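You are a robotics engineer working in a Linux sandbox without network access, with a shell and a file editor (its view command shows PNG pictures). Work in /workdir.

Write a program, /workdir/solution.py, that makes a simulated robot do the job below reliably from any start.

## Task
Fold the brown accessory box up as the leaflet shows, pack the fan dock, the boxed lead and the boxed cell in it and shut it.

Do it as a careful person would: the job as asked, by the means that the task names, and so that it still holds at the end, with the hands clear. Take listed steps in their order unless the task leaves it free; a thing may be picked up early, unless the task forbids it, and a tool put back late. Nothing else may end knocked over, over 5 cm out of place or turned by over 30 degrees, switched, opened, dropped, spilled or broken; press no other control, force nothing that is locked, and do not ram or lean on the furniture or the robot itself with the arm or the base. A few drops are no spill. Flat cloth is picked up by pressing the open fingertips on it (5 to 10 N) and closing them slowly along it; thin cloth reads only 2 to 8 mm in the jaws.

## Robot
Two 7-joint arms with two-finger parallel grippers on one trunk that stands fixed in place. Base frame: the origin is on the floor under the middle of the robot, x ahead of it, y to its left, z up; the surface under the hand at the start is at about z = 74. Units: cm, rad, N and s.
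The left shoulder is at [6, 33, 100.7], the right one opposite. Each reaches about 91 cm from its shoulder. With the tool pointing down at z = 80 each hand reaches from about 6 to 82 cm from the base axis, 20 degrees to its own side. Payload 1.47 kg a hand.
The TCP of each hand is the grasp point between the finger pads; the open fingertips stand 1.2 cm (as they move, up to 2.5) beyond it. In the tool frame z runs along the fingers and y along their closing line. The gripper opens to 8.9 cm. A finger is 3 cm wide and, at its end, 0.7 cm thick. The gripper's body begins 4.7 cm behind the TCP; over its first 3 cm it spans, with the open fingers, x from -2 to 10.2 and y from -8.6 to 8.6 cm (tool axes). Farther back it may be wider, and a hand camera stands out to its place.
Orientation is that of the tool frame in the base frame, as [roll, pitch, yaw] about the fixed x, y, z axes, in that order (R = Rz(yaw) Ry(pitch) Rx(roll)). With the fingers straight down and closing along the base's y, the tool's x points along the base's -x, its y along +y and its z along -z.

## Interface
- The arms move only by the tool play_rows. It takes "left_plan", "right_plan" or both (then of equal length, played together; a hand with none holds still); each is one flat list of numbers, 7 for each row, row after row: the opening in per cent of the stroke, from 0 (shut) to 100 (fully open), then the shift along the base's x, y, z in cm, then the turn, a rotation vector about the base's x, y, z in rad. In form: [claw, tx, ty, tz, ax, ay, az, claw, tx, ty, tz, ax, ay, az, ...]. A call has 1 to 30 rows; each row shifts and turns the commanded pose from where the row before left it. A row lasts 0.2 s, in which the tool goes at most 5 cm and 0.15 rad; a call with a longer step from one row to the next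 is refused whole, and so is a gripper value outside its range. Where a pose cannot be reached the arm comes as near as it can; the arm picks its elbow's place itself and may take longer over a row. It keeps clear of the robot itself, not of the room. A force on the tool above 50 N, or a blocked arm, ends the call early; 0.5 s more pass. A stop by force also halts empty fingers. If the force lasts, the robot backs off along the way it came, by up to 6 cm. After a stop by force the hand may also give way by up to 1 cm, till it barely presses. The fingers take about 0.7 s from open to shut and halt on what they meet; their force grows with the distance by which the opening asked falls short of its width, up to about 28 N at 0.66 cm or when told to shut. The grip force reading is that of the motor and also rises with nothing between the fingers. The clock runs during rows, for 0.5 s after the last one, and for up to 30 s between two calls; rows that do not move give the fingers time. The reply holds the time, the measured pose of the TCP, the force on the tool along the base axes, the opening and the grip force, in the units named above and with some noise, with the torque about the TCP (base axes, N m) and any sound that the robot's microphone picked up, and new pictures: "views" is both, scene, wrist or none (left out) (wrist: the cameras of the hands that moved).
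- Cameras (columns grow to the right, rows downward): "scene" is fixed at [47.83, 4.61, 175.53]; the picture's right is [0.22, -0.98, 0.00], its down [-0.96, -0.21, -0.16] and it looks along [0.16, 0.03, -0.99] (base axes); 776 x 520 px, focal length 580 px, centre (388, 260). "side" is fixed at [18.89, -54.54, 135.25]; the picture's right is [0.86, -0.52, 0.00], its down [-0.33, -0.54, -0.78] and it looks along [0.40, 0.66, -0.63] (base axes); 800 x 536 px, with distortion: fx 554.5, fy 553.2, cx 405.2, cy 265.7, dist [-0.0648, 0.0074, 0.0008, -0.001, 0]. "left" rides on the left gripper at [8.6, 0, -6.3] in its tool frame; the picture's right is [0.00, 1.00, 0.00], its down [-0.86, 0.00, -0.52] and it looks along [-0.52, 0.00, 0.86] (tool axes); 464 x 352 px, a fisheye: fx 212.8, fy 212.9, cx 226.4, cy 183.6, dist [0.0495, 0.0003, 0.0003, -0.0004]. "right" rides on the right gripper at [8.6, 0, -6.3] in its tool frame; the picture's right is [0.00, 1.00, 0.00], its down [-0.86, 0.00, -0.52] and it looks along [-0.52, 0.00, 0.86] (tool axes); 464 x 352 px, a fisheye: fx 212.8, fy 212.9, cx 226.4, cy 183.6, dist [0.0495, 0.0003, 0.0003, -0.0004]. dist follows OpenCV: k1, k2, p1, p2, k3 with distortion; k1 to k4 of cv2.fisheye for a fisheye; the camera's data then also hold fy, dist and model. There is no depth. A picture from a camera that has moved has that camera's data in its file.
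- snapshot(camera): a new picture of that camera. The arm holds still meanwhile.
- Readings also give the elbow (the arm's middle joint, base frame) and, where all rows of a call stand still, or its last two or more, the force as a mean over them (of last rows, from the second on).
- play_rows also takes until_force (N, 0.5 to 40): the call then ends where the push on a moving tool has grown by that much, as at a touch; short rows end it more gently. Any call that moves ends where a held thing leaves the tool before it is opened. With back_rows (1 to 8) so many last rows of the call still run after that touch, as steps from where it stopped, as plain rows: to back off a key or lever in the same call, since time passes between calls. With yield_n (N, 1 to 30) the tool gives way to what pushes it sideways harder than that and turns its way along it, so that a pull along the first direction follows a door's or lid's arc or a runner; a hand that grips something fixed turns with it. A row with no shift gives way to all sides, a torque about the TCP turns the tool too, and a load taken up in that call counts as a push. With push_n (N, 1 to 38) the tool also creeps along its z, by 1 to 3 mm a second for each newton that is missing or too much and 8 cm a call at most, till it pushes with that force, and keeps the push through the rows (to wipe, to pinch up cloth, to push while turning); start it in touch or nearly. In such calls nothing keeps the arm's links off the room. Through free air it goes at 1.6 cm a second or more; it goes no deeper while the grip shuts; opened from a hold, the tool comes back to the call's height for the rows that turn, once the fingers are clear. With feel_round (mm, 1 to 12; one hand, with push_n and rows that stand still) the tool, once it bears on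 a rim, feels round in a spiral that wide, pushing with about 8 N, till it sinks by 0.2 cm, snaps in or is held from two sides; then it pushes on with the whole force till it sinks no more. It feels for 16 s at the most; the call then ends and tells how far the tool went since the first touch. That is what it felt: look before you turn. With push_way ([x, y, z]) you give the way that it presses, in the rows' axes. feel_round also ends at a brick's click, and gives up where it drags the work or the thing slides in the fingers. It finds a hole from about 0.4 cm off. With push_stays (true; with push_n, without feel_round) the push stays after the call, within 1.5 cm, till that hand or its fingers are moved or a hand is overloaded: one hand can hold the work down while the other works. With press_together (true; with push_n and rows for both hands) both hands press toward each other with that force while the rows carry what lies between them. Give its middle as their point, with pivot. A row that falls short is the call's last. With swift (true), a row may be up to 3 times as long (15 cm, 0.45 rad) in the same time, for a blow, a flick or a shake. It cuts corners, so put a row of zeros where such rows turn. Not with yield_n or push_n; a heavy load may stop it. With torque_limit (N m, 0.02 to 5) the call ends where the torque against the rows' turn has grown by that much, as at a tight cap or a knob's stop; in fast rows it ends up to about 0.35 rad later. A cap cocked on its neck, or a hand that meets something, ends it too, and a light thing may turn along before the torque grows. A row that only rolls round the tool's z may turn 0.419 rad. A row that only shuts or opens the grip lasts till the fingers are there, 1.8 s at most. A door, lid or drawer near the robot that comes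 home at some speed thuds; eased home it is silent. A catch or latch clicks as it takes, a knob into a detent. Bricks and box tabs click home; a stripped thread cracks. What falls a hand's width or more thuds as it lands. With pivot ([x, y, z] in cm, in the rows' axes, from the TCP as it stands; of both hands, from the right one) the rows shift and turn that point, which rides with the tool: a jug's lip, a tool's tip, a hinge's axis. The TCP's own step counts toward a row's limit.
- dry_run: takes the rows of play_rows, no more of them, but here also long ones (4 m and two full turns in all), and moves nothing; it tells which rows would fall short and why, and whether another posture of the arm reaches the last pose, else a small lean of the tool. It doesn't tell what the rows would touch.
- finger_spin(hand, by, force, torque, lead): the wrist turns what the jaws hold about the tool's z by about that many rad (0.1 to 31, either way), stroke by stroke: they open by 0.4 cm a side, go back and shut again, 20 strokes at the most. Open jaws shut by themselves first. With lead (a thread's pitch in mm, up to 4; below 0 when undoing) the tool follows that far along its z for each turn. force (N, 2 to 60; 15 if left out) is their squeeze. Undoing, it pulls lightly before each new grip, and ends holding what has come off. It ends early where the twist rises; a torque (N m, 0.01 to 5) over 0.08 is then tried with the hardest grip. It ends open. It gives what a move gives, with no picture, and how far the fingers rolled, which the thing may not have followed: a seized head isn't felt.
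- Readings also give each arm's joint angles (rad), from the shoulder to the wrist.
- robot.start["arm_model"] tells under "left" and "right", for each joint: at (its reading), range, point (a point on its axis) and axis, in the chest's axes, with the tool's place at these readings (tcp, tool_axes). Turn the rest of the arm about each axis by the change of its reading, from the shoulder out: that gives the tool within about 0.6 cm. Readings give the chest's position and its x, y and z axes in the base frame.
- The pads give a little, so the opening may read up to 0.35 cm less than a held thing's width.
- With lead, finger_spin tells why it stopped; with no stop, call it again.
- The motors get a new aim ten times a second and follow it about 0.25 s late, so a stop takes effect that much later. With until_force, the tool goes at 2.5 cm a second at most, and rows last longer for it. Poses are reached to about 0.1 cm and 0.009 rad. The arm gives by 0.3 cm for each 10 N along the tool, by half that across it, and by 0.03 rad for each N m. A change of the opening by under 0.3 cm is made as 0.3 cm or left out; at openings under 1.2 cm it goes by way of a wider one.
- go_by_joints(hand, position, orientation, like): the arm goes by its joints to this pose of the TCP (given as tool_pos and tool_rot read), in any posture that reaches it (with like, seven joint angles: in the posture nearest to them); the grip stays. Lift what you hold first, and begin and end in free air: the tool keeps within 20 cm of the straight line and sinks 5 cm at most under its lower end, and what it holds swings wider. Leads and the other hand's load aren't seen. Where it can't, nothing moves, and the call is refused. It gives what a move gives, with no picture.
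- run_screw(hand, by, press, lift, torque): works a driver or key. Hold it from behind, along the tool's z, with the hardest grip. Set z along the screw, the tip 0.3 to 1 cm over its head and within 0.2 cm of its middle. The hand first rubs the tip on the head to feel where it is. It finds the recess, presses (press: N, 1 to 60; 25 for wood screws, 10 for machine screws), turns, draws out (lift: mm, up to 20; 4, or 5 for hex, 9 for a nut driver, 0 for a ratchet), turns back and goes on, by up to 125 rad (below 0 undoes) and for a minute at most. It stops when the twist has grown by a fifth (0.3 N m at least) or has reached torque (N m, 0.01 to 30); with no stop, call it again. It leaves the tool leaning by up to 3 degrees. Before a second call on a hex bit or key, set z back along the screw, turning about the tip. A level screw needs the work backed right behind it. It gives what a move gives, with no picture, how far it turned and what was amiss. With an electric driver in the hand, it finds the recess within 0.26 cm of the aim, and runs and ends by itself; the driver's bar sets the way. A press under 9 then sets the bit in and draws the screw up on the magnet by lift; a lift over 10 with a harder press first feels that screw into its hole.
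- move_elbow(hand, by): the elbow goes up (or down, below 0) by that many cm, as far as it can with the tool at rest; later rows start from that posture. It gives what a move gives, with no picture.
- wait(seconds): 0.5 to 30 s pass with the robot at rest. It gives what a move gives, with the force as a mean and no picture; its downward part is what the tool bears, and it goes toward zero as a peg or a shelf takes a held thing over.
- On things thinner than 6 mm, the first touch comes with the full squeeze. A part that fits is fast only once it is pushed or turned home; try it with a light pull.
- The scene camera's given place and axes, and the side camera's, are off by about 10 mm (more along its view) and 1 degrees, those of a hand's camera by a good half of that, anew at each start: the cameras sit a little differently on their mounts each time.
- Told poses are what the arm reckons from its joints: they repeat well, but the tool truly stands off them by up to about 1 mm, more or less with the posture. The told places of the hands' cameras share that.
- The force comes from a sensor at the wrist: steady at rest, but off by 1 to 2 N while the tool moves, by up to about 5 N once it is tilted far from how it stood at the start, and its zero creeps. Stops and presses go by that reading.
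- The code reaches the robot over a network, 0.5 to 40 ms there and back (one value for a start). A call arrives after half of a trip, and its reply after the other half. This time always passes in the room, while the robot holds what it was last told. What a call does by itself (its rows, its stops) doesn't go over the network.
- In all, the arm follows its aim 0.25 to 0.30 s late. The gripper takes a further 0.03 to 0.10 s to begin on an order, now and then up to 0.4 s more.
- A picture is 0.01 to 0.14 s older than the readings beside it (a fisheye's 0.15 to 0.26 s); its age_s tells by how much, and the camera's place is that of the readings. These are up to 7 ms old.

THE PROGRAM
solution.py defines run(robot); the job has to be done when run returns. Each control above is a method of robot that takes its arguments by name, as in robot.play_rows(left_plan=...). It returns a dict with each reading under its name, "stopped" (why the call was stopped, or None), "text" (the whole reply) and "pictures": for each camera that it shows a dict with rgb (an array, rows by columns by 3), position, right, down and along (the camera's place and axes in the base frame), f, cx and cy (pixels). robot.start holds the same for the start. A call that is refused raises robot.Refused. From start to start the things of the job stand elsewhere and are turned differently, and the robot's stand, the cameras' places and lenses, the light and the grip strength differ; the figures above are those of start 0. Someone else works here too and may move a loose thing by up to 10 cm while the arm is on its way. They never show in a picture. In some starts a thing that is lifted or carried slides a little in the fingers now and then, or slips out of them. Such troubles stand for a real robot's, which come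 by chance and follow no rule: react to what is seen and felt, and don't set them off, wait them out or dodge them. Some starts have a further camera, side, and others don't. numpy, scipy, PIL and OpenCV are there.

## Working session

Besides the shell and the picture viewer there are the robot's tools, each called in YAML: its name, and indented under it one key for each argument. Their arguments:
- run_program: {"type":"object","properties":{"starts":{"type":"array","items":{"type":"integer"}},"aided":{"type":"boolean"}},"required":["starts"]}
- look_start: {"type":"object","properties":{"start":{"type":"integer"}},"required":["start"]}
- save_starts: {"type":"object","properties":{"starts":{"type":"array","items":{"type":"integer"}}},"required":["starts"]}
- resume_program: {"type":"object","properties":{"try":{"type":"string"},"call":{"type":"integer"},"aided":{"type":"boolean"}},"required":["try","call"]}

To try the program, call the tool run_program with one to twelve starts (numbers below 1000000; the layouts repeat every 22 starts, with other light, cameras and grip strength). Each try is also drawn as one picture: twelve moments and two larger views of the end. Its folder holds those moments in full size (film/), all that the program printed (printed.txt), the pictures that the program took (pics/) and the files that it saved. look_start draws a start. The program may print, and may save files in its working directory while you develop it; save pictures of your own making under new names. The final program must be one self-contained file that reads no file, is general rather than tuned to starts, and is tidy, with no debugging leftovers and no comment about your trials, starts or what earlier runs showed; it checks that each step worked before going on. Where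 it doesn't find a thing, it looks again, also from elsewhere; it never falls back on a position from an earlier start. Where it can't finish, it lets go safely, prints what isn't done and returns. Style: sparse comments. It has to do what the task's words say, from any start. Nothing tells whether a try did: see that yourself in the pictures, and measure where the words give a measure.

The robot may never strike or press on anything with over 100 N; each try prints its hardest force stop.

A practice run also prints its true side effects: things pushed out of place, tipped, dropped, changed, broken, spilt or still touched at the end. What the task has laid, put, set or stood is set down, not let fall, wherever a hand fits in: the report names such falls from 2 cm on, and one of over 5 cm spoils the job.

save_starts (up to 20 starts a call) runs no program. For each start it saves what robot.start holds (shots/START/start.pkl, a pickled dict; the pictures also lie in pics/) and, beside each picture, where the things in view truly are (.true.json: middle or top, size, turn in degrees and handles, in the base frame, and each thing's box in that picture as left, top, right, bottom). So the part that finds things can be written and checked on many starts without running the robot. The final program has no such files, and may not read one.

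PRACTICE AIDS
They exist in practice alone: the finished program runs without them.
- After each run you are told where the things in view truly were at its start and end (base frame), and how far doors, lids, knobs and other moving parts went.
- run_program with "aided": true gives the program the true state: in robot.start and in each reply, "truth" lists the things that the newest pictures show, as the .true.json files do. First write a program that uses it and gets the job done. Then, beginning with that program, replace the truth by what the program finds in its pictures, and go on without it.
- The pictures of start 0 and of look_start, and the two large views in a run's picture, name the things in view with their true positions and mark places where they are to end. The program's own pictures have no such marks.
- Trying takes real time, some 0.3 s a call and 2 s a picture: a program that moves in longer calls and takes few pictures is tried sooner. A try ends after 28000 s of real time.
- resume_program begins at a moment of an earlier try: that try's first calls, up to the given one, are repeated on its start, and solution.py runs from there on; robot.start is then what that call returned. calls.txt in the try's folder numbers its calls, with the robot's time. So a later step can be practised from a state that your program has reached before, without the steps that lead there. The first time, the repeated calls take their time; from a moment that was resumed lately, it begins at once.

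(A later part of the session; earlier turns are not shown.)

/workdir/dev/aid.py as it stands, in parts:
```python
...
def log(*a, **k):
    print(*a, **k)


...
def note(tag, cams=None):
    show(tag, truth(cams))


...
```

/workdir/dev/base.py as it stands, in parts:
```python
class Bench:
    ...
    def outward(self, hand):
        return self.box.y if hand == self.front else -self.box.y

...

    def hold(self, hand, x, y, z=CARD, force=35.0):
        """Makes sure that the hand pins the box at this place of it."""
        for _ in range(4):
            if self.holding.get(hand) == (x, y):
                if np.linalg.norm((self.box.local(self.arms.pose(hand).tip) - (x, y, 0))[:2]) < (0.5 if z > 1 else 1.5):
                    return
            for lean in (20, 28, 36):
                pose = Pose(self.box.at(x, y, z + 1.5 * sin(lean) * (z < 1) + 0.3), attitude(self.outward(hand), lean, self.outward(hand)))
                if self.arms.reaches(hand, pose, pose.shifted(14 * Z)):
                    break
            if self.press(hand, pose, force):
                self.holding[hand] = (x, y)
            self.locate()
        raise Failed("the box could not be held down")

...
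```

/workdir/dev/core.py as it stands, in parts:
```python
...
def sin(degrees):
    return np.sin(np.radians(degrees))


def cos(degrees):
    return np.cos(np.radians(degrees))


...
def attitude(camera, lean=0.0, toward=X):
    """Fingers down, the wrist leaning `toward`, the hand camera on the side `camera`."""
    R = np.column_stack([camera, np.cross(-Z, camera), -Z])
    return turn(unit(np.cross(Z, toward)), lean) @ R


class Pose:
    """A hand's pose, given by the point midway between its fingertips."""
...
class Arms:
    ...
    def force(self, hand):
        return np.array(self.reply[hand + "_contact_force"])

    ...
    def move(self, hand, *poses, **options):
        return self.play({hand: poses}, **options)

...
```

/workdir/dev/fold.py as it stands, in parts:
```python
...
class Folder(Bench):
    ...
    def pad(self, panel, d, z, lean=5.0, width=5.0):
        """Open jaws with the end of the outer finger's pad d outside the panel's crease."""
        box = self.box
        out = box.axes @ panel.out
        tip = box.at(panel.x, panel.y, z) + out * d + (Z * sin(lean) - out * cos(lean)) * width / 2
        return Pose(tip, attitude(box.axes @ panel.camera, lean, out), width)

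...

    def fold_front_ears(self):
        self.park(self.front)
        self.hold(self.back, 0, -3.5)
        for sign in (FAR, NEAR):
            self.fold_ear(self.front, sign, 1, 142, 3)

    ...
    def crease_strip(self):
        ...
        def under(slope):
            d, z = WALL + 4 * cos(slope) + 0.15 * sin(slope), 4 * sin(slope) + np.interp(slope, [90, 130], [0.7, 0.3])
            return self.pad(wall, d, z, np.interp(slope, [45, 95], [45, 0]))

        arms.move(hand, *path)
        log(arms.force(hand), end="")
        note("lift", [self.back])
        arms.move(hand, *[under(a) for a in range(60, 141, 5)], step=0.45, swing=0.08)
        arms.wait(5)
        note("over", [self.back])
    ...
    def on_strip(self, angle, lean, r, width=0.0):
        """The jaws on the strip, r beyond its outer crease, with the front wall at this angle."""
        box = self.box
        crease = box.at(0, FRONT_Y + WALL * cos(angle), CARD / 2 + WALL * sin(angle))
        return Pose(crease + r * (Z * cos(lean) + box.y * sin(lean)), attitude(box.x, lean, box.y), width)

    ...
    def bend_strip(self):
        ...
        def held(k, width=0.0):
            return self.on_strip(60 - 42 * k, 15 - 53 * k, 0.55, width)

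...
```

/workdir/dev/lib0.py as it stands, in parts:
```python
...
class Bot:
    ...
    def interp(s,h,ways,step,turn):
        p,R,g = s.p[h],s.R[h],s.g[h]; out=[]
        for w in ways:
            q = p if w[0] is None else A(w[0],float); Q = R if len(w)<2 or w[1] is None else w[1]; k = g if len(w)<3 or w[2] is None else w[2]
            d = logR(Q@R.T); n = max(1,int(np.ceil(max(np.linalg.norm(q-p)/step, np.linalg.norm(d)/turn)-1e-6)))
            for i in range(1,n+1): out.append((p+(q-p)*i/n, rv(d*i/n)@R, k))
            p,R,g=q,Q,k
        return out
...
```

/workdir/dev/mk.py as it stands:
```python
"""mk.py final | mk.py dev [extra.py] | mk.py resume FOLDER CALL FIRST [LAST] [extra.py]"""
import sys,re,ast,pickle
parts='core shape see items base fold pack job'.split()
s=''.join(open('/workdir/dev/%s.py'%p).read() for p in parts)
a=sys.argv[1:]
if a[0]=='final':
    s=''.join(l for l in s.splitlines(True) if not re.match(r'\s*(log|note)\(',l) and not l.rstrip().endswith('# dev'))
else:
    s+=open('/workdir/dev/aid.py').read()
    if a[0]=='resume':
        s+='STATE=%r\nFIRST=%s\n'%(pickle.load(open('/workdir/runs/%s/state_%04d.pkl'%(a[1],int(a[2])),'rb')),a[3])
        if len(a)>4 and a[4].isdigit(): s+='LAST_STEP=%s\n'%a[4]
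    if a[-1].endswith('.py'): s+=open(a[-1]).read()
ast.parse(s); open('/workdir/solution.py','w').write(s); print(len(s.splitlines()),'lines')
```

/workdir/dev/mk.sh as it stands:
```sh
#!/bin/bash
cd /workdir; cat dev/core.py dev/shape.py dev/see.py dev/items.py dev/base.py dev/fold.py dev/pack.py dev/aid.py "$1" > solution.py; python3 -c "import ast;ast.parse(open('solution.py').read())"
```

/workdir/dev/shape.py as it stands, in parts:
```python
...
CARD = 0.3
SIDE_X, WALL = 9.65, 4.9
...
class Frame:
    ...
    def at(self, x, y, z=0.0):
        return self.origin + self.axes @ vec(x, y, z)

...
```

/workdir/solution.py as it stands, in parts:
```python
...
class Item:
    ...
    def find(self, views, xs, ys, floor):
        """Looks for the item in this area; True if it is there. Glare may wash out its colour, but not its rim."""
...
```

resume_program:
  try: "066_start20"
  call: 283
  aided: true

```text
start 20: the program ran to its end; ended at 611 s after 154 calls; force stops 1, the hardest at 50 N; side effects: ac box is still touched; picture: runs/067_start20/film.png
truly, at the start (base frame, cm): brown accessory box middle [67.4, 7.9, 74.1], turned 143.0 degrees; fan dock middle [71.7, 33.6, 75.0], turned -106.0 degrees; brown accessory box inside top [67.3, 7.8, 74.3], turned 143.0 degrees; boxed lead middle [54.5, 26.5, 74.9], turned -167.0 degrees; boxed cell middle [70.8, -36.9, 75.0], turned -158.0 degrees; brown accessory box lid flap middle [49.0, -16.3, 74.1], turned to 0.0 degrees (shut 90.0, open 0.0); brown accessory box right lid wing middle [45.8, -2.2, 74.1], turned to 0.0 degrees (shut 90.0, open 0.0); brown accessory box lid middle [54.8, -8.6, 74.1], turned to 0.0 degrees (shut 90.0, open 0.0); brown accessory box right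 side middle [57.7, 15.2, 74.1], turned to 0.0 degrees (shut 90.0, open 0.0); brown accessory box right front ear middle [64.2, 23.8, 74.1], turned to -0.0 degrees (shut 90.0, open 0.0); brown accessory box right back ear middle [51.3, 6.8, 74.1], turned to 0.0 degrees (shut 90.0, open 0.0); brown accessory box left lid wing middle [63.5, -15.6, 74.1], turned to 0.0 degrees (shut 90.0, open 0.0); brown accessory box back wall middle [60.9, -0.6, 74.1], turned to -0.0 degrees (shut 90.0, open 0.0); brown accessory box left back ear middle [70.6, -7.8, 74.1], turned to 0.0 degrees (shut 90.0, open 0.0); brown accessory box front wall middle [73.8, 16.4, 74.1], turned to -0.0 degrees (shut 90.0, open 0.0); brown accessory box wall top middle [75.5, 18.6, 74.1], turned to -0.0 degrees (shut 90.0, open 0.0)
truly, at the end (base frame, cm): brown accessory box middle [56.2, 2.5, 74.1], turned 180.0 degrees; fan dock middle [71.7, 33.6, 75.0], turned -106.0 degrees; brown accessory box inside top [56.2, 2.3, 74.3], turned 180.0 degrees; boxed lead middle [57.0, 43.1, 74.9], turned -167.0 degrees; boxed cell middle [70.8, -36.9, 75.0], turned -158.0 degrees; brown accessory box back wall middle [56.2, -8.2, 74.2], turned to 0.3 degrees (shut 90.0, open 0.0); brown accessory box left back ear middle [63.2, -5.2, 76.6], turned to 92.9 degrees (shut 90.0, open 0.0); brown accessory box right back ear middle [49.3, -5.3, 76.6], turned to 90.5 degrees (shut 90.0, open 0.0); brown accessory box left side middle [65.9, 2.5, 76.6], turned to 88.8 degrees (shut 90.0, open 0.0); brown accessory box right side middle [46.5, 2.5, 76.6], turned to 88.8 degrees (shut 90.0, open 0.0); brown accessory box wall top middle [56.2, 10.3, 79.1], turned to 79.5 degrees (shut 90.0, open 0.0); brown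 accessory box inner wall middle [56.2, 9.9, 76.8], turned to 99.5 degrees (shut 90.0, open 0.0); brown accessory box front wall middle [56.2, 10.7, 76.6], turned to 89.5 degrees (shut 90.0, open 0.0); brown accessory box left front ear middle [63.0, 10.3, 76.7], turned to 89.6 degrees (shut 90.0, open 0.0); brown accessory box right front ear middle [49.4, 10.3, 76.7], turned to 89.6 degrees (shut 90.0, open 0.0); brown accessory box lid middle [56.2, -18.3, 74.2], turned to -0.3 degrees (shut 90.0, open 0.0)
truly, parts that move: brown accessory box lid flap turns from 90 (shut) to 0 (open) degrees: 0 at the start, 0 to 0 on the way, 0 at the end; brown accessory box right lid wing turns from 90 (shut) to 0 (open) degrees: 0 at the start, 0 to 0 on the way, 0 at the end; brown accessory box lid turns from 90 (shut) to 0 (open) degrees: 0 at the start, -0.3 to 0 on the way, -0.3 at the end; brown accessory box right side turns from 90 (shut) to 0 (open) degrees: 0 at the start, 0 to 135.8 on the way, 88.8 at the end; brown accessory box right front ear turns from 90 (shut) to 0 (open) degrees: -0 at the start, -2.7 to 136 on the way, 89.6 at the end; brown accessory box right back ear turns from 90 (shut) to 0 (open) degrees: 0 at the start, -2.7 to 155.4 on the way, 90.5 at the end; brown accessory box left lid wing turns from 90 (shut) to 0 (open) degrees: 0 at the start, 0 to 0.1 on the way, 0 at the end; brown accessory box back wall turns from 90 (shut) to 0 (open) degrees: -0 at the start, -0 to 1 on the way, 0.3 at the end
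Could not roll the front wall over and lock it: the inner wall's tabs did not click into their slots
The box is folded, packed and shut.
```

```bash
cd /workdir && cut -c1-190 runs/067_start20/log.txt
```

```text
== roll the front wall over and lock it
   located 0.88 err [ 0.09 -0.01] 0.1 FBE 80/94 FW 32/34 WT 24/16 [look #5] 55.6 6.0 -180 t0 nS=76 fS=76 nFE=77 fFE=77 nBE=91 fBE=94 FW=34 WT=16 IW=4
0.27 [-1.5  1.5  0.4] [clamped #9]  nFE=79 fFE=79 FW=59 WT=14 IW=2
NOTE 11 wait ['stopped (left hand): the force on the tool passed its limit at 50 N (the readings are from after the stop) (hand on the other arm); the commanded pose']
0.27 [-0.1 -0.1  1.9] [bent #12] 55.8 6.1 -180 t0 nFE=77 fFE=77 FW=22 WT=92 IW=11
 [free #17] 55.7 6.1 -180 t0 FW=36 WT=49 IW=5
   located 0.89 err [ 0.1  -0.04] 0.2 FBE 76/94 FW 36/36 WT 56/49 [look #23]  
 [backed #26] 55.8 5.6 -180 t1 nS=74 nFE=86 fFE=86 FW=78
5.88 [-1.7  2.4  2.1] [rolled #28] 55.8 4.5 -180 t0 nFE=81 fFE=81 FW=66 WT=54
5.64 [-1.9  2.4  0.9] [rolled #30] 55.8 4.4 -180 t0 nFE=80 fFE=80 FW=61 WT=73 IW=9
5.47 [-2.5 -3.1  1.6] [rolled #32] 55.8 4.6 -180 t0 nS=80 fS=80 nFE=96 fFE=96 FW=65 WT=84 IW=14
5.47 [-3.  -2.4  4.3] [rolled #34]  nS=87 fS=87 nFE=100 fFE=100 WT=91
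5.44 [-4.8 -2.5  6.1] [rolled #36]  nS=89 fS=89 IW=18
5.41 [-7.5 -1.1 12. ] [rolled #40]  nFE=94 fFE=94 FW=62
2.75 [-0.5  2.   1.6] [rolled #43] 55.8 3.6 -180 t0 nS=80 fS=80 nFE=83 fFE=83 WT=50 IW=7
1.67 [-3.  -0.5  9.4] [squeezed #52] 55.9 2.8 -180 t0 nS=78 fS=78 nFE=77 fFE=77 FW=48 WT=55
1.56 [-5.3  0.4 11.7] [squeezed #61] 56.0 2.5 180 t0 FW=43 WT=60
1.56 [-3.7  1.2 11. ] [squeezed #70]  FW=39 WT=62
1.56 [-4.8  2.2 11.4] [squeezed #79] 56.1 2.5 180 t0 
 [locked #82]  FW=34 WT=51
Could not roll the front wall over and lock it: the inner wall's tabs did not click into their slots
   pressed [-15.2  -7.7  35.6] 1.822   hold [-3.6 -1.1 36. ] [ 0.3  -3.54  0.68]
   located 0.71 err [0.17 0.06] -0.2 FBE 76/93 WT 66/51 IW 44/8 [look #97]  
   pressed [-15.7  -7.5  35.6] 1.869   hold [-3.4 -1.2 34.6] [ 0.25 -3.43  0.66]
   located 0.97 err [ 0.04 -0.05] 0.2 FBE 76/93 IW 21/8 [look #107]  
   located 0.90 err [ 0.03 -0.04] -0.1 FBE 76/93 FW 34/34 WT 43/51 [look #113] 56.2 2.5 180 t0 
 [backed #116]  nS=75 fS=75 nFE=96 fFE=95 FW=86 WT=46
5.68 [-1.4  3.4  1.3] [rolled #118]  FW=88 WT=44
4.79 [-0.9  2.4  2. ] [rolled #120]  nS=79 fS=79 nFE=104 fFE=103 FW=91 WT=54 IW=9
4.39 [-1.8  0.7  4.2] [rolled #122]  nS=86 fS=86 nFE=106 fFE=105 WT=71 IW=14
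4.22 [-3.4  1.7  6.6] [rolled #124]  nS=89 fS=89 nFE=103 fFE=103 WT=80 IW=17
3.84 [-1.4  2.7  4.8] [rolled #126]  nFE=90 fFE=90 WT=95
3.37 [-1.2  2.6  7.3] [rolled #128]  WT=98 IW=27
2.89 [-1.3  2.4  8.6] [rolled #130]  IW=42
1.73 [-2.8 -1.4  8.8] [squeezed #139]  FW=89 WT=82 IW=84
0.92 [-3.3  2.6  8.8] [squeezed #148]  WT=71 IW=109
NOTE 149 play_rows ['heard: click, click']
 [pulled #151]  FW=90 WT=79 IW=101
 [locked #154]  
The box is folded, packed and shut.
```

```bash
cd /workdir && python3 - <<'E'
s=open('dev/fold.py').read()
s=s.replace("self.on_strip(60 - 42 * k, 15 - 53 * k, 0.55, width)","self.on_strip(60 - 53 * k, 15 - 43 * k, 0.55, width)")
s=s.replace('''            d, z = WALL + 4 * cos(slope) + 0.15 * sin(slope), 4 * sin(slope) + np.interp(slope, [90, 130], [0.7, 0.3])
            return self.pad(wall, d, z, np.interp(slope, [45, 95], [45, 0]))

        arms.move(hand, *path)
        log(arms.force(hand), end="")
        note("lift", [self.back])
        arms.move(hand, *[under(a) for a in range(60, 141, 5)], step=0.45, swing=0.08)
''','''            r = np.interp(slope, [60, 130], [3.9, 3.4])
            d, z = WALL + r * cos(slope) + 0.15 * sin(slope), r * sin(slope) + np.interp(slope, [60, 130], [0.55, 0.3])
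            return self.pad(wall, d, z, np.interp(slope, [55, 100], [45, 0]))

        arms.move(hand, *path, *[under(a) for a in range(60, 141, 4)])
''')
s=s.replace("self.hold(self.back, 0, -3.5)","self.hold_base()")
s=s.replace('''    def fold_front_ears(self):''','''    def hold_base(self):
        self.hold(self.back, 0, -3.5, lean=26)

    def fold_front_ears(self):''')
open('dev/fold.py','w').write(s)
s=open('dev/base.py').read()
s=s.replace("z=CARD, force=35.0):","z=CARD, force=35.0, lean=20):")
s=s.replace('''            if self.holding.get(hand) == (x, y):
''','''            if self.holding.get(hand) == (x, y) and self.arms.force(hand)[2] > 0.5 * force:
''')
s=s.replace('''            for lean in (20, 28, 36):
                pose = Pose(self.box.at(x, y, z + 1.5 * sin(lean) * (z < 1) + 0.3), attitude(self.outward(hand), lean, self.outward(hand)))
''','''            for a in (lean, 30, 36):
                pose = Pose(self.box.at(x, y, z + 1.5 * sin(a) * (z < 1) + 0.3), attitude(self.outward(hand), a, self.outward(hand)))
''')
open('dev/base.py','w').write(s)
E
python3 dev/mk.py dev
```

```text
1669 lines
```

run_program:
  starts: [20,3,5,8]
  aided: true

```text
start 20: the program ran to its end; ended at 957 s after 668 calls; force stops 0; side effects: none; picture: runs/068_start20/film.png
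truly, at the start (base frame, cm): brown accessory box middle [67.4, 7.9, 74.1], turned 143.0 degrees; fan dock middle [71.7, 33.6, 75.0], turned -106.0 degrees; brown accessory box inside top [67.3, 7.8, 74.3], turned 143.0 degrees; boxed lead middle [54.5, 26.5, 74.9], turned -167.0 degrees; boxed cell middle [70.8, -36.9, 75.0], turned -158.0 degrees; brown accessory box lid flap middle [49.0, -16.3, 74.1], turned to 0.0 degrees (shut 90.0, open 0.0); brown accessory box right lid wing middle [45.8, -2.2, 74.1], turned to 0.0 degrees (shut 90.0, open 0.0); brown accessory box lid middle [54.8, -8.6, 74.1], turned to 0.0 degrees (shut 90.0, open 0.0); brown accessory box right side middle [57.7, 15.2, 74.1], turned to 0.0 degrees (shut 90.0, open 0.0); brown accessory box right front ear middle [64.2, 23.8, 74.1], turned to -0.0 degrees (shut 90.0, open 0.0); brown accessory box right back ear middle [51.3, 6.8, 74.1], turned to 0.0 degrees (shut 90.0, open 0.0); brown accessory box left lid wing middle [63.5, -15.6, 74.1], turned to 0.0 degrees (shut 90.0, open 0.0); brown accessory box back wall middle [60.9, -0.6, 74.1], turned to -0.0 degrees (shut 90.0, open 0.0); brown accessory box left back ear middle [70.6, -7.8, 74.1], turned to 0.0 degrees (shut 90.0, open 0.0); brown accessory box front wall middle [73.8, 16.4, 74.1], turned to -0.0 degrees (shut 90.0, open 0.0); brown accessory box wall top middle [75.5, 18.6, 74.1], turned to -0.0 degrees (shut 90.0, open 0.0)
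truly, at the end (base frame, cm): brown accessory box middle [55.9, 6.1, 74.1], turned -180.0 degrees; fan dock middle [60.6, 5.9, 75.3], turned -90.0 degrees; brown accessory box inside top [55.9, 5.9, 74.3], turned -180.0 degrees; boxed lead middle [52.6, 8.5, 75.2], turned 180.0 degrees; boxed cell middle [52.7, 3.2, 75.3], turned 180.0 degrees; brown accessory box right front ear middle [49.1, 13.9, 76.6], turned to 89.6 degrees (shut 90.0, open 0.0); brown accessory box wall top middle [55.8, 13.9, 79.1], turned to 80.6 degrees (shut 90.0, open 0.0); brown accessory box front wall middle [55.8, 14.2, 76.6], turned to 89.5 degrees (shut 90.0, open 0.0); brown accessory box lid flap middle [55.9, 13.1, 77.8], turned to 89.3 degrees (shut 90.0, open 0.0); brown accessory box inner wall middle [55.8, 13.5, 76.8], turned to 98.5 degrees (shut 90.0, open 0.0); brown accessory box right lid wing middle [46.9, 5.7, 77.6], turned to 97.6 degrees (shut 90.0, open 0.0); brown accessory box left front ear middle [62.6, 13.9, 76.6], turned to 89.6 degrees (shut 90.0, open 0.0); brown accessory box right side middle [46.2, 6.0, 76.6], turned to 89.4 degrees (shut 90.0, open 0.0); brown accessory box lid middle [55.9, 5.3, 79.4], turned to 89.8 degrees (shut 90.0, open 0.0); brown accessory box right back ear middle [49.0, -1.8, 76.6], turned to 90.5 degrees (shut 90.0, open 0.0); brown accessory box back wall middle [55.9, -2.2, 76.6], turned to 87.3 degrees (shut 90.0, open 0.0)
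truly, parts that move: brown accessory box lid flap turns from 90 (shut) to 0 (open) degrees: 0 at the start, -0.1 to 139.3 on the way, 89.3 at the end; brown accessory box right lid wing turns from 90 (shut) to 0 (open) degrees: 0 at the start, -1.8 to 164.3 on the way, 97.6 at the end; brown accessory box lid turns from 90 (shut) to 0 (open) degrees: 0 at the start, -0.6 to 91 on the way, 89.8 at the end; brown accessory box right side turns from 90 (shut) to 0 (open) degrees: 0 at the start, 0 to 136 on the way, 89.4 at the end; brown accessory box right front ear turns from 90 (shut) to 0 (open) degrees: -0 at the start, -3 to 134.9 on the way, 89.6 at the end; brown accessory box right back ear turns from 90 (shut) to 0 (open) degrees: 0 at the start, -3 to 155.4 on the way, 90.5 at the end; brown accessory box left lid wing turns from 90 (shut) to 0 (open) degrees: 0 at the start, 0 to 166.1 on the way, 98.6 at the end; brown accessory box back wall turns from 90 (shut) to 0 (open) degrees: -0 at the start, -0.3 to 90.6 on the way, 87.3 at the end
The box is folded, packed and shut.

start 3: the program ran to its end; ended at 921 s after 658 calls; force stops 0; side effects: none; picture: runs/068_start3/film.png
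truly, at the start (base frame, cm): brown accessory box middle [51.0, 7.8, 74.1], turned -148.0 degrees; fan dock middle [39.2, 32.8, 75.0], turned -18.0 degrees; brown accessory box inside top [51.1, 7.7, 74.3], turned -148.0 degrees; boxed lead middle [67.4, 31.2, 74.9], turned 84.0 degrees; boxed cell middle [59.9, -30.1, 75.0], turned -54.0 degrees; brown accessory box inner wall middle [42.5, 21.6, 74.1], turned to -0.0 degrees (shut 90.0, open 0.0); brown accessory box wall top middle [44.0, 19.3, 74.1], turned to -0.0 degrees (shut 90.0, open 0.0); brown accessory box front wall middle [45.4, 16.9, 74.1], turned to -0.0 degrees (shut 90.0, open 0.0); brown accessory box left front ear middle [55.7, 23.4, 74.1], turned to -0.0 degrees (shut 90.0, open 0.0); brown accessory box right back ear middle [46.3, -7.5, 74.1], turned to 0.0 degrees (shut 90.0, open 0.0); brown accessory box right lid wing middle [52.6, -15.9, 74.1], turned to 0.0 degrees (shut 90.0, open 0.0); brown accessory box right side middle [40.7, 1.5, 74.1], turned to 0.0 degrees (shut 90.0, open 0.0); brown accessory box back wall middle [56.6, -1.2, 74.1], turned to -0.0 degrees (shut 90.0, open 0.0); brown accessory box right front ear middle [35.1, 10.6, 74.1], turned to -0.0 degrees (shut 90.0, open 0.0); brown accessory box lid middle [61.9, -9.8, 74.1], turned to 0.0 degrees (shut 90.0, open 0.0); brown accessory box left side middle [61.3, 14.2, 74.1], turned to 0.0 degrees (shut 90.0, open 0.0)
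truly, at the end (base frame, cm): brown accessory box middle [49.2, 6.0, 74.1], turned -180.0 degrees; fan dock middle [54.0, 5.8, 75.3], turned 0.0 degrees; brown accessory box inside top [49.2, 5.8, 74.3], turned -180.0 degrees; boxed lead middle [46.0, 8.3, 75.2], turned 1.0 degrees; boxed cell middle [46.0, 3.0, 75.3], turned 0.0 degrees; brown accessory box wall top middle [49.2, 13.8, 79.1], turned to 81.5 degrees (shut 90.0, open 0.0); brown accessory box front wall middle [49.2, 14.1, 76.6], turned to 89.5 degrees (shut 90.0, open 0.0); brown accessory box lid flap middle [49.2, 13.0, 77.5], turned to 88.7 degrees (shut 90.0, open 0.0); brown accessory box lid middle [49.2, 5.2, 79.3], turned to 90.7 degrees (shut 90.0, open 0.0); brown accessory box right lid wing middle [40.3, 5.6, 77.4], turned to 97.1 degrees (shut 90.0, open 0.0); brown accessory box right side middle [39.6, 6.0, 76.6], turned to 89.5 degrees (shut 90.0, open 0.0); brown accessory box left lid wing middle [58.2, 5.6, 77.4], turned to 98.1 degrees (shut 90.0, open 0.0); brown accessory box right back ear middle [42.3, -1.8, 76.6], turned to 90.5 degrees (shut 90.0, open 0.0); brown accessory box left side middle [58.9, 6.0, 76.6], turned to 89.6 degrees (shut 90.0, open 0.0); brown accessory box back wall middle [49.2, -2.3, 76.6], turned to 87.4 degrees (shut 90.0, open 0.0); brown accessory box left back ear middle [56.1, -1.8, 76.6], turned to 90.6 degrees (shut 90.0, open 0.0)
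truly, parts that move: brown accessory box inner wall turns from 90 (shut) to 0 (open) degrees: -0 at the start, -4.5 to 108.6 on the way, 97.6 at the end; brown accessory box wall top turns from 90 (shut) to 0 (open) degrees: -0 at the start, -0 to 128.1 on the way, 81.5 at the end; brown accessory box front wall turns from 90 (shut) to 0 (open) degrees: -0 at the start, -0 to 90.5 on the way, 89.5 at the end; brown accessory box left front ear turns from 90 (shut) to 0 (open) degrees: -0 at the start, -2 to 136 on the way, 89.6 at the end; brown accessory box right back ear turns from 90 (shut) to 0 (open) degrees: 0 at the start, -3.9 to 156.1 on the way, 90.5 at the end; brown accessory box right lid wing turns from 90 (shut) to 0 (open) degrees: 0 at the start, 0 to 163.5 on the way, 97.1 at the end; brown accessory box right side turns from 90 (shut) to 0 (open) degrees: 0 at the start, 0 to 136.4 on the way, 89.5 at the end; brown accessory box back wall turns from 90 (shut) to 0 (open) degrees: -0 at the start, -0.2 to 90.6 on the way, 87.4 at the end
The box is folded, packed and shut.

start 5: the program ran to its end; ended at 960 s after 686 calls; force stops 0; side effects: none; picture: runs/068_start5/film.png
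truly, at the start (base frame, cm): brown accessory box middle [59.8, -8.0, 74.1], turned -152.0 degrees; fan dock middle [72.7, 14.6, 75.0], turned 23.0 degrees; brown accessory box inside top [59.9, -8.2, 74.3], turned -152.0 degrees; boxed lead middle [61.1, 20.4, 74.9], turned 114.0 degrees; boxed cell middle [51.5, -32.1, 75.0], turned -154.0 degrees; brown accessory box right lid wing middle [59.8, -31.8, 74.1], turned to 0.0 degrees (shut 90.0, open 0.0); brown accessory box right back ear middle [54.1, -23.0, 74.1], turned to 0.0 degrees (shut 90.0, open 0.0); brown accessory box lid middle [69.5, -26.4, 74.1], turned to 0.0 degrees (shut 90.0, open 0.0); brown accessory box back wall middle [64.8, -17.4, 74.1], turned to -0.0 degrees (shut 90.0, open 0.0); brown accessory box right side middle [49.1, -13.7, 74.1], turned to 0.0 degrees (shut 90.0, open 0.0); brown accessory box lid flap middle [74.0, -34.9, 74.1], turned to 0.0 degrees (shut 90.0, open 0.0); brown accessory box inner wall middle [52.3, 6.2, 74.1], turned to -0.0 degrees (shut 90.0, open 0.0); brown accessory box wall top middle [53.6, 3.8, 74.1], turned to -0.0 degrees (shut 90.0, open 0.0); brown accessory box left lid wing middle [79.5, -21.5, 74.1], turned to 0.0 degrees (shut 90.0, open 0.0); brown accessory box front wall middle [54.9, 1.4, 74.1], turned to -0.0 degrees (shut 90.0, open 0.0); brown accessory box left back ear middle [75.5, -11.8, 74.1], turned to 0.0 degrees (shut 90.0, open 0.0)
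truly, at the end (base frame, cm): brown accessory box middle [54.5, 5.9, 74.1], turned 180.0 degrees; fan dock middle [59.1, 5.8, 75.3], turned 0.0 degrees; brown accessory box inside top [54.5, 5.7, 74.3], turned 180.0 degrees; boxed lead middle [51.2, 8.3, 75.2], turned 180.0 degrees; boxed cell middle [51.4, 3.0, 75.3], turned 180.0 degrees; brown accessory box right front ear middle [47.7, 13.7, 76.6], turned to 89.6 degrees (shut 90.0, open 0.0); brown accessory box wall top middle [54.5, 13.7, 79.1], turned to 83.8 degrees (shut 90.0, open 0.0); brown accessory box front wall middle [54.5, 14.1, 76.6], turned to 89.4 degrees (shut 90.0, open 0.0); brown accessory box lid flap middle [54.5, 12.9, 77.5], turned to 88.6 degrees (shut 90.0, open 0.0); brown accessory box inner wall middle [54.5, 13.4, 76.7], turned to 95.3 degrees (shut 90.0, open 0.0); brown accessory box left front ear middle [61.2, 13.7, 76.6], turned to 89.6 degrees (shut 90.0, open 0.0); brown accessory box right lid wing middle [45.5, 5.6, 77.4], turned to 97.7 degrees (shut 90.0, open 0.0); brown accessory box right side middle [44.8, 5.9, 76.6], turned to 89.5 degrees (shut 90.0, open 0.0); brown accessory box lid middle [54.5, 5.2, 79.3], turned to 90.8 degrees (shut 90.0, open 0.0); brown accessory box right back ear middle [47.5, -1.9, 76.6], turned to 90.4 degrees (shut 90.0, open 0.0); brown accessory box back wall middle [54.4, -2.4, 76.6], turned to 87.4 degrees (shut 90.0, open 0.0)
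truly, parts that move: brown accessory box right lid wing turns from 90 (shut) to 0 (open) degrees: 0 at the start, 0 to 164.4 on the way, 97.7 at the end; brown accessory box right back ear turns from 90 (shut) to 0 (open) degrees: 0 at the start, -1.9 to 156.5 on the way, 90.4 at the end; brown accessory box lid turns from 90 (shut) to 0 (open) degrees: 0 at the start, -0.4 to 91.9 on the way, 90.8 at the end; brown accessory box back wall turns from 90 (shut) to 0 (open) degrees: -0 at the start, -0.3 to 90.6 on the way, 87.4 at the end; brown accessory box right side turns from 90 (shut) to 0 (open) degrees: 0 at the start, 0 to 135.3 on the way, 89.5 at the end; brown accessory box lid flap turns from 90 (shut) to 0 (open) degrees: 0 at the start, 0 to 141 on the way, 88.6 at the end; brown accessory box inner wall turns from 90 (shut) to 0 (open) degrees: -0 at the start, -3.3 to 100.1 on the way, 95.3 at the end; brown accessory box wall top turns from 90 (shut) to 0 (open) degrees: -0 at the start, -0 to 125.5 on the way, 83.8 at the end
The box is folded, packed and shut.

start 8: the program ran to its end; ended at 968 s after 671 calls; force stops 0; side effects: none; picture: runs/068_start8/film.png
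truly, at the start (base frame, cm): brown accessory box middle [62.6, -5.9, 74.1], turned 158.0 degrees; fan dock middle [73.3, 19.4, 75.0], turned -164.0 degrees; brown accessory box inside top [62.5, -6.0, 74.3], turned 158.0 degrees; boxed lead middle [60.6, 25.2, 74.9], turned 132.0 degrees; boxed cell middle [57.6, -43.3, 75.0], turned 158.0 degrees; brown accessory box right lid wing middle [44.4, -21.2, 74.1], turned to 0.0 degrees (shut 90.0, open 0.0); brown accessory box right back ear middle [47.4, -11.1, 74.1], turned to 0.0 degrees (shut 90.0, open 0.0); brown accessory box lid middle [54.8, -25.1, 74.1], turned to 0.0 degrees (shut 90.0, open 0.0); brown accessory box back wall middle [58.6, -15.7, 74.1], turned to -0.0 degrees (shut 90.0, open 0.0); brown accessory box right front ear middle [55.4, 8.6, 74.1], turned to -0.0 degrees (shut 90.0, open 0.0); brown accessory box lid flap middle [51.2, -34.0, 74.1], turned to 0.0 degrees (shut 90.0, open 0.0); brown accessory box right side middle [51.4, -1.3, 74.1], turned to 0.0 degrees (shut 90.0, open 0.0); brown accessory box left lid wing middle [64.9, -29.5, 74.1], turned to 0.0 degrees (shut 90.0, open 0.0); brown accessory box left back ear middle [69.8, -20.2, 74.1], turned to 0.0 degrees (shut 90.0, open 0.0); brown accessory box wall top middle [67.6, 6.6, 74.1], turned to -0.0 degrees (shut 90.0, open 0.0); brown accessory box front wall middle [66.6, 4.0, 74.1], turned to -0.0 degrees (shut 90.0, open 0.0)
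truly, at the end (base frame, cm): brown accessory box middle [53.2, 5.8, 74.1], turned -180.0 degrees; fan dock middle [57.8, 5.8, 75.3], turned -180.0 degrees; brown accessory box inside top [53.2, 5.6, 74.3], turned -180.0 degrees; boxed lead middle [50.0, 8.4, 75.2], turned -180.0 degrees; boxed cell middle [50.1, 3.0, 75.3], turned -180.0 degrees; brown accessory box wall top middle [53.1, 13.7, 79.1], turned to 81.9 degrees (shut 90.0, open 0.0); brown accessory box right front ear middle [46.4, 13.6, 76.6], turned to 89.6 degrees (shut 90.0, open 0.0); brown accessory box front wall middle [53.1, 14.0, 76.6], turned to 89.5 degrees (shut 90.0, open 0.0); brown accessory box lid flap middle [53.1, 12.8, 77.7], turned to 89.0 degrees (shut 90.0, open 0.0); brown accessory box inner wall middle [53.1, 13.3, 76.7], turned to 97.2 degrees (shut 90.0, open 0.0); brown accessory box left front ear middle [59.9, 13.7, 76.6], turned to 89.6 degrees (shut 90.0, open 0.0); brown accessory box right lid wing middle [44.2, 5.4, 77.5], turned to 97.2 degrees (shut 90.0, open 0.0); brown accessory box right side middle [43.5, 5.7, 76.6], turned to 89.5 degrees (shut 90.0, open 0.0); brown accessory box lid middle [53.2, 5.1, 79.4], turned to 90.2 degrees (shut 90.0, open 0.0); brown accessory box right back ear middle [46.3, -2.0, 76.6], turned to 91.0 degrees (shut 90.0, open 0.0); brown accessory box back wall middle [53.2, -2.5, 76.6], turned to 87.4 degrees (shut 90.0, open 0.0)
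truly, parts that move: brown accessory box right lid wing turns from 90 (shut) to 0 (open) degrees: 0 at the start, 0 to 163.6 on the way, 97.2 at the end; brown accessory box right back ear turns from 90 (shut) to 0 (open) degrees: 0 at the start, -5.2 to 156.5 on the way, 91 at the end; brown accessory box lid turns from 90 (shut) to 0 (open) degrees: 0 at the start, -0.6 to 91.3 on the way, 90.2 at the end; brown accessory box back wall turns from 90 (shut) to 0 (open) degrees: -0 at the start, -0.2 to 90.6 on the way, 87.4 at the end; brown accessory box right front ear turns from 90 (shut) to 0 (open) degrees: -0 at the start, -5.2 to 135.3 on the way, 89.6 at the end; brown accessory box lid flap turns from 90 (shut) to 0 (open) degrees: 0 at the start, -0.1 to 140 on the way, 89 at the end; brown accessory box right side turns from 90 (shut) to 0 (open) degrees: 0 at the start, 0 to 137.1 on the way, 89.5 at the end; brown accessory box left lid wing turns from 90 (shut) to 0 (open) degrees: 0 at the start, 0 to 164.5 on the way, 97.6 at the end
The box is folded, packed and shut.
```

```bash
cd /workdir; python3 dev/mk.py final && grep -n "TRUE\|log(\|note(\|# dev\|score" solution.py | grep -v "scores\|top_score" ; python3 -m pyflakes solution.py 2>&1 | head; cat > dev/sum.py <<'E'
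"""Compact digest of dev runs."""
import sys,glob,pickle,re,numpy as np
for folder in sys.argv[1:]:
    L=open(folder+'/log.txt').read()
    over=re.findall(r'\[over #\d+\](.*)',L); 
    print(folder[5:],'over',[' '.join(re.findall(r'(?:FW|WT|IW)=\d+',o)) for o in over],'rocks',L.count('[squeezed'),'seen',L.count('   seen'),'grips',L.count('   grip'),'prises',L.count('   floor'),'sweeps',L.count('[swept'),'holds',L.count('   pressed'),
      'minshare',min(re.findall(r'located (\d\.\d+)',L)),'maxerr %.2f'%max(np.hypot(float(a),float(b)) for a,b in re.findall(r'err \[ *(\S+) +(\S+) *\]',L)))
    for l in L.split('\n'):
        if ('NOTE' in l and 'click' not in l) or 'Could not' in l or 'REFUSED' in l: print('    ',l[l.find('NOTE') if 'NOTE' in l else 0:][:170])
E
python3 dev/sum.py runs/065* runs/066_start{2,16,17} runs/068*
```

```text
1467 lines
333:        tints, tint, grey = np.log(pixels[:, ::2] / pixels[:, 1:2]), np.zeros(2), np.median(pixels, 0)
350:        self.light = np.log(self.rgb.max(2))
477:        _, score, _, (j, i) = cv2.minMaxLoc(cv2.matchTemplate(card, template.astype(np.float32), cv2.TM_CCORR))
478:        if score > best[0]:
479:            best = score, Frame((xs[i + half], ys[j + half], table), heading, side or (1 if heading >= 0 else -1))
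541:            score = cv2.matchTemplate(body, shape / shape.sum() - ring / ring.sum(), cv2.TM_CCORR)
542:            score *= 1 + ramp(cv2.matchTemplate(own, shape / shape.sum(), cv2.TM_CCORR), 0.02, 0.1)
601:        strange = abs(np.log((colour + 1e-3) / usual)).max(2)
python3.13: No module named pyflakes
065_start13 over ['FW=8 WT=128 IW=11'] rocks 2 seen 3 grips 3 prises 6 sweeps 5 holds 0 minshare 0.78 maxerr 0.23
     NOTE 105 play_rows ['stopped in row 3 (right hand): the force on the tool passed its limit at 50 N (the readings are from after the stop); the commanded pose is now the m
     Could not fold the back ears in: the far back ear is not folded in
065_start15 over ['FW=7 WT=128'] rocks 4 seen 3 grips 3 prises 6 sweeps 5 holds 0 minshare 0.85 maxerr 0.31
065_start19 over ['FW=8 WT=129'] rocks 4 seen 5 grips 5 prises 9 sweeps 7 holds 0 minshare 0.88 maxerr 0.21
065_start20 over [] rocks 0 seen 3 grips 1 prises 17 sweeps 0 holds 0 minshare 0.90 maxerr 0.11
     NOTE 68 play_rows ['stopped in row 7 (right hand): the arm was blocked; the commanded pose is now the measured one']
     NOTE 113 play_rows ['stopped in row 7 (right hand): the arm was blocked; the commanded pose is now the measured one']
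     NOTE 151 play_rows ['stopped in row 7 (right hand): the arm was blocked; the commanded pose is now the measured one']
     Could not raise the near side: the near side does not stay up
     NOTE 182 play_rows ['stopped in row 6 (right hand): the arm was blocked; the commanded pose is now the measured one']
     NOTE 226 play_rows ['stopped in row 6 (right hand): the arm was blocked; the commanded pose is now the measured one']
     NOTE 264 play_rows ['stopped in row 6 (right hand): the arm was blocked; the commanded pose is now the measured one']
     Could not raise the near side: the near side does not stay up
     NOTE 295 play_rows ['stopped in row 7 (right hand): the arm was blocked; the commanded pose is now the measured one']
     NOTE 339 play_rows ['stopped in row 7 (right hand): the arm was blocked; the commanded pose is now the measured one']
     NOTE 371 play_rows ['stopped in row 7 (right hand): the arm was blocked; the commanded pose is now the measured one']
     NOTE 380 play_rows ['stopped in row 7 (right hand): the arm was blocked; the commanded pose is now the measured one']
     Could not raise the near side: the near side does not stay up
     NOTE 417 play_rows ['stopped in row 7 (right hand): the arm was blocked; the commanded pose is now the measured one']
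     NOTE 455 play_rows ['stopped in row 7 (right hand): the arm was blocked; the commanded pose is now the measured one']
     Could not raise the near side: a place is out of the left hand's reach
066_start2 over ['FW=6 WT=126 IW=12'] rocks 1 seen 6 grips 6 prises 6 sweeps 6 holds 7 minshare 0.86 maxerr 0.49
066_start16 over ['WT=128'] rocks 4 seen 5 grips 5 prises 6 sweeps 5 holds 7 minshare 0.85 maxerr 0.23
     NOTE 71 play_rows ['stopped in row 7 (right hand): the arm was blocked; the commanded pose is now the measured one']
066_start17 over ['FW=8 WT=128'] rocks 1 seen 6 grips 6 prises 6 sweeps 5 holds 7 minshare 0.81 maxerr 0.48
068_start20 over ['FW=9 WT=126 IW=12'] rocks 4 seen 4 grips 4 prises 6 sweeps 5 holds 7 minshare 0.70 maxerr 0.40
     NOTE 56 play_rows ['stopped in row 6 (right hand): the arm was blocked; the commanded pose is now the measured one']
068_start3 over ['FW=6 WT=128 IW=10'] rocks 2 seen 4 grips 4 prises 6 sweeps 5 holds 7 minshare 0.84 maxerr 0.45
068_start5 over ['FW=5 WT=126 IW=12'] rocks 2 seen 6 grips 6 prises 6 sweeps 5 holds 8 minshare 0.70 maxerr 0.47
068_start8 over ['FW=8 WT=127 IW=11'] rocks 3 seen 5 grips 5 prises 6 sweeps 5 holds 7 minshare 0.75 maxerr 0.50
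```

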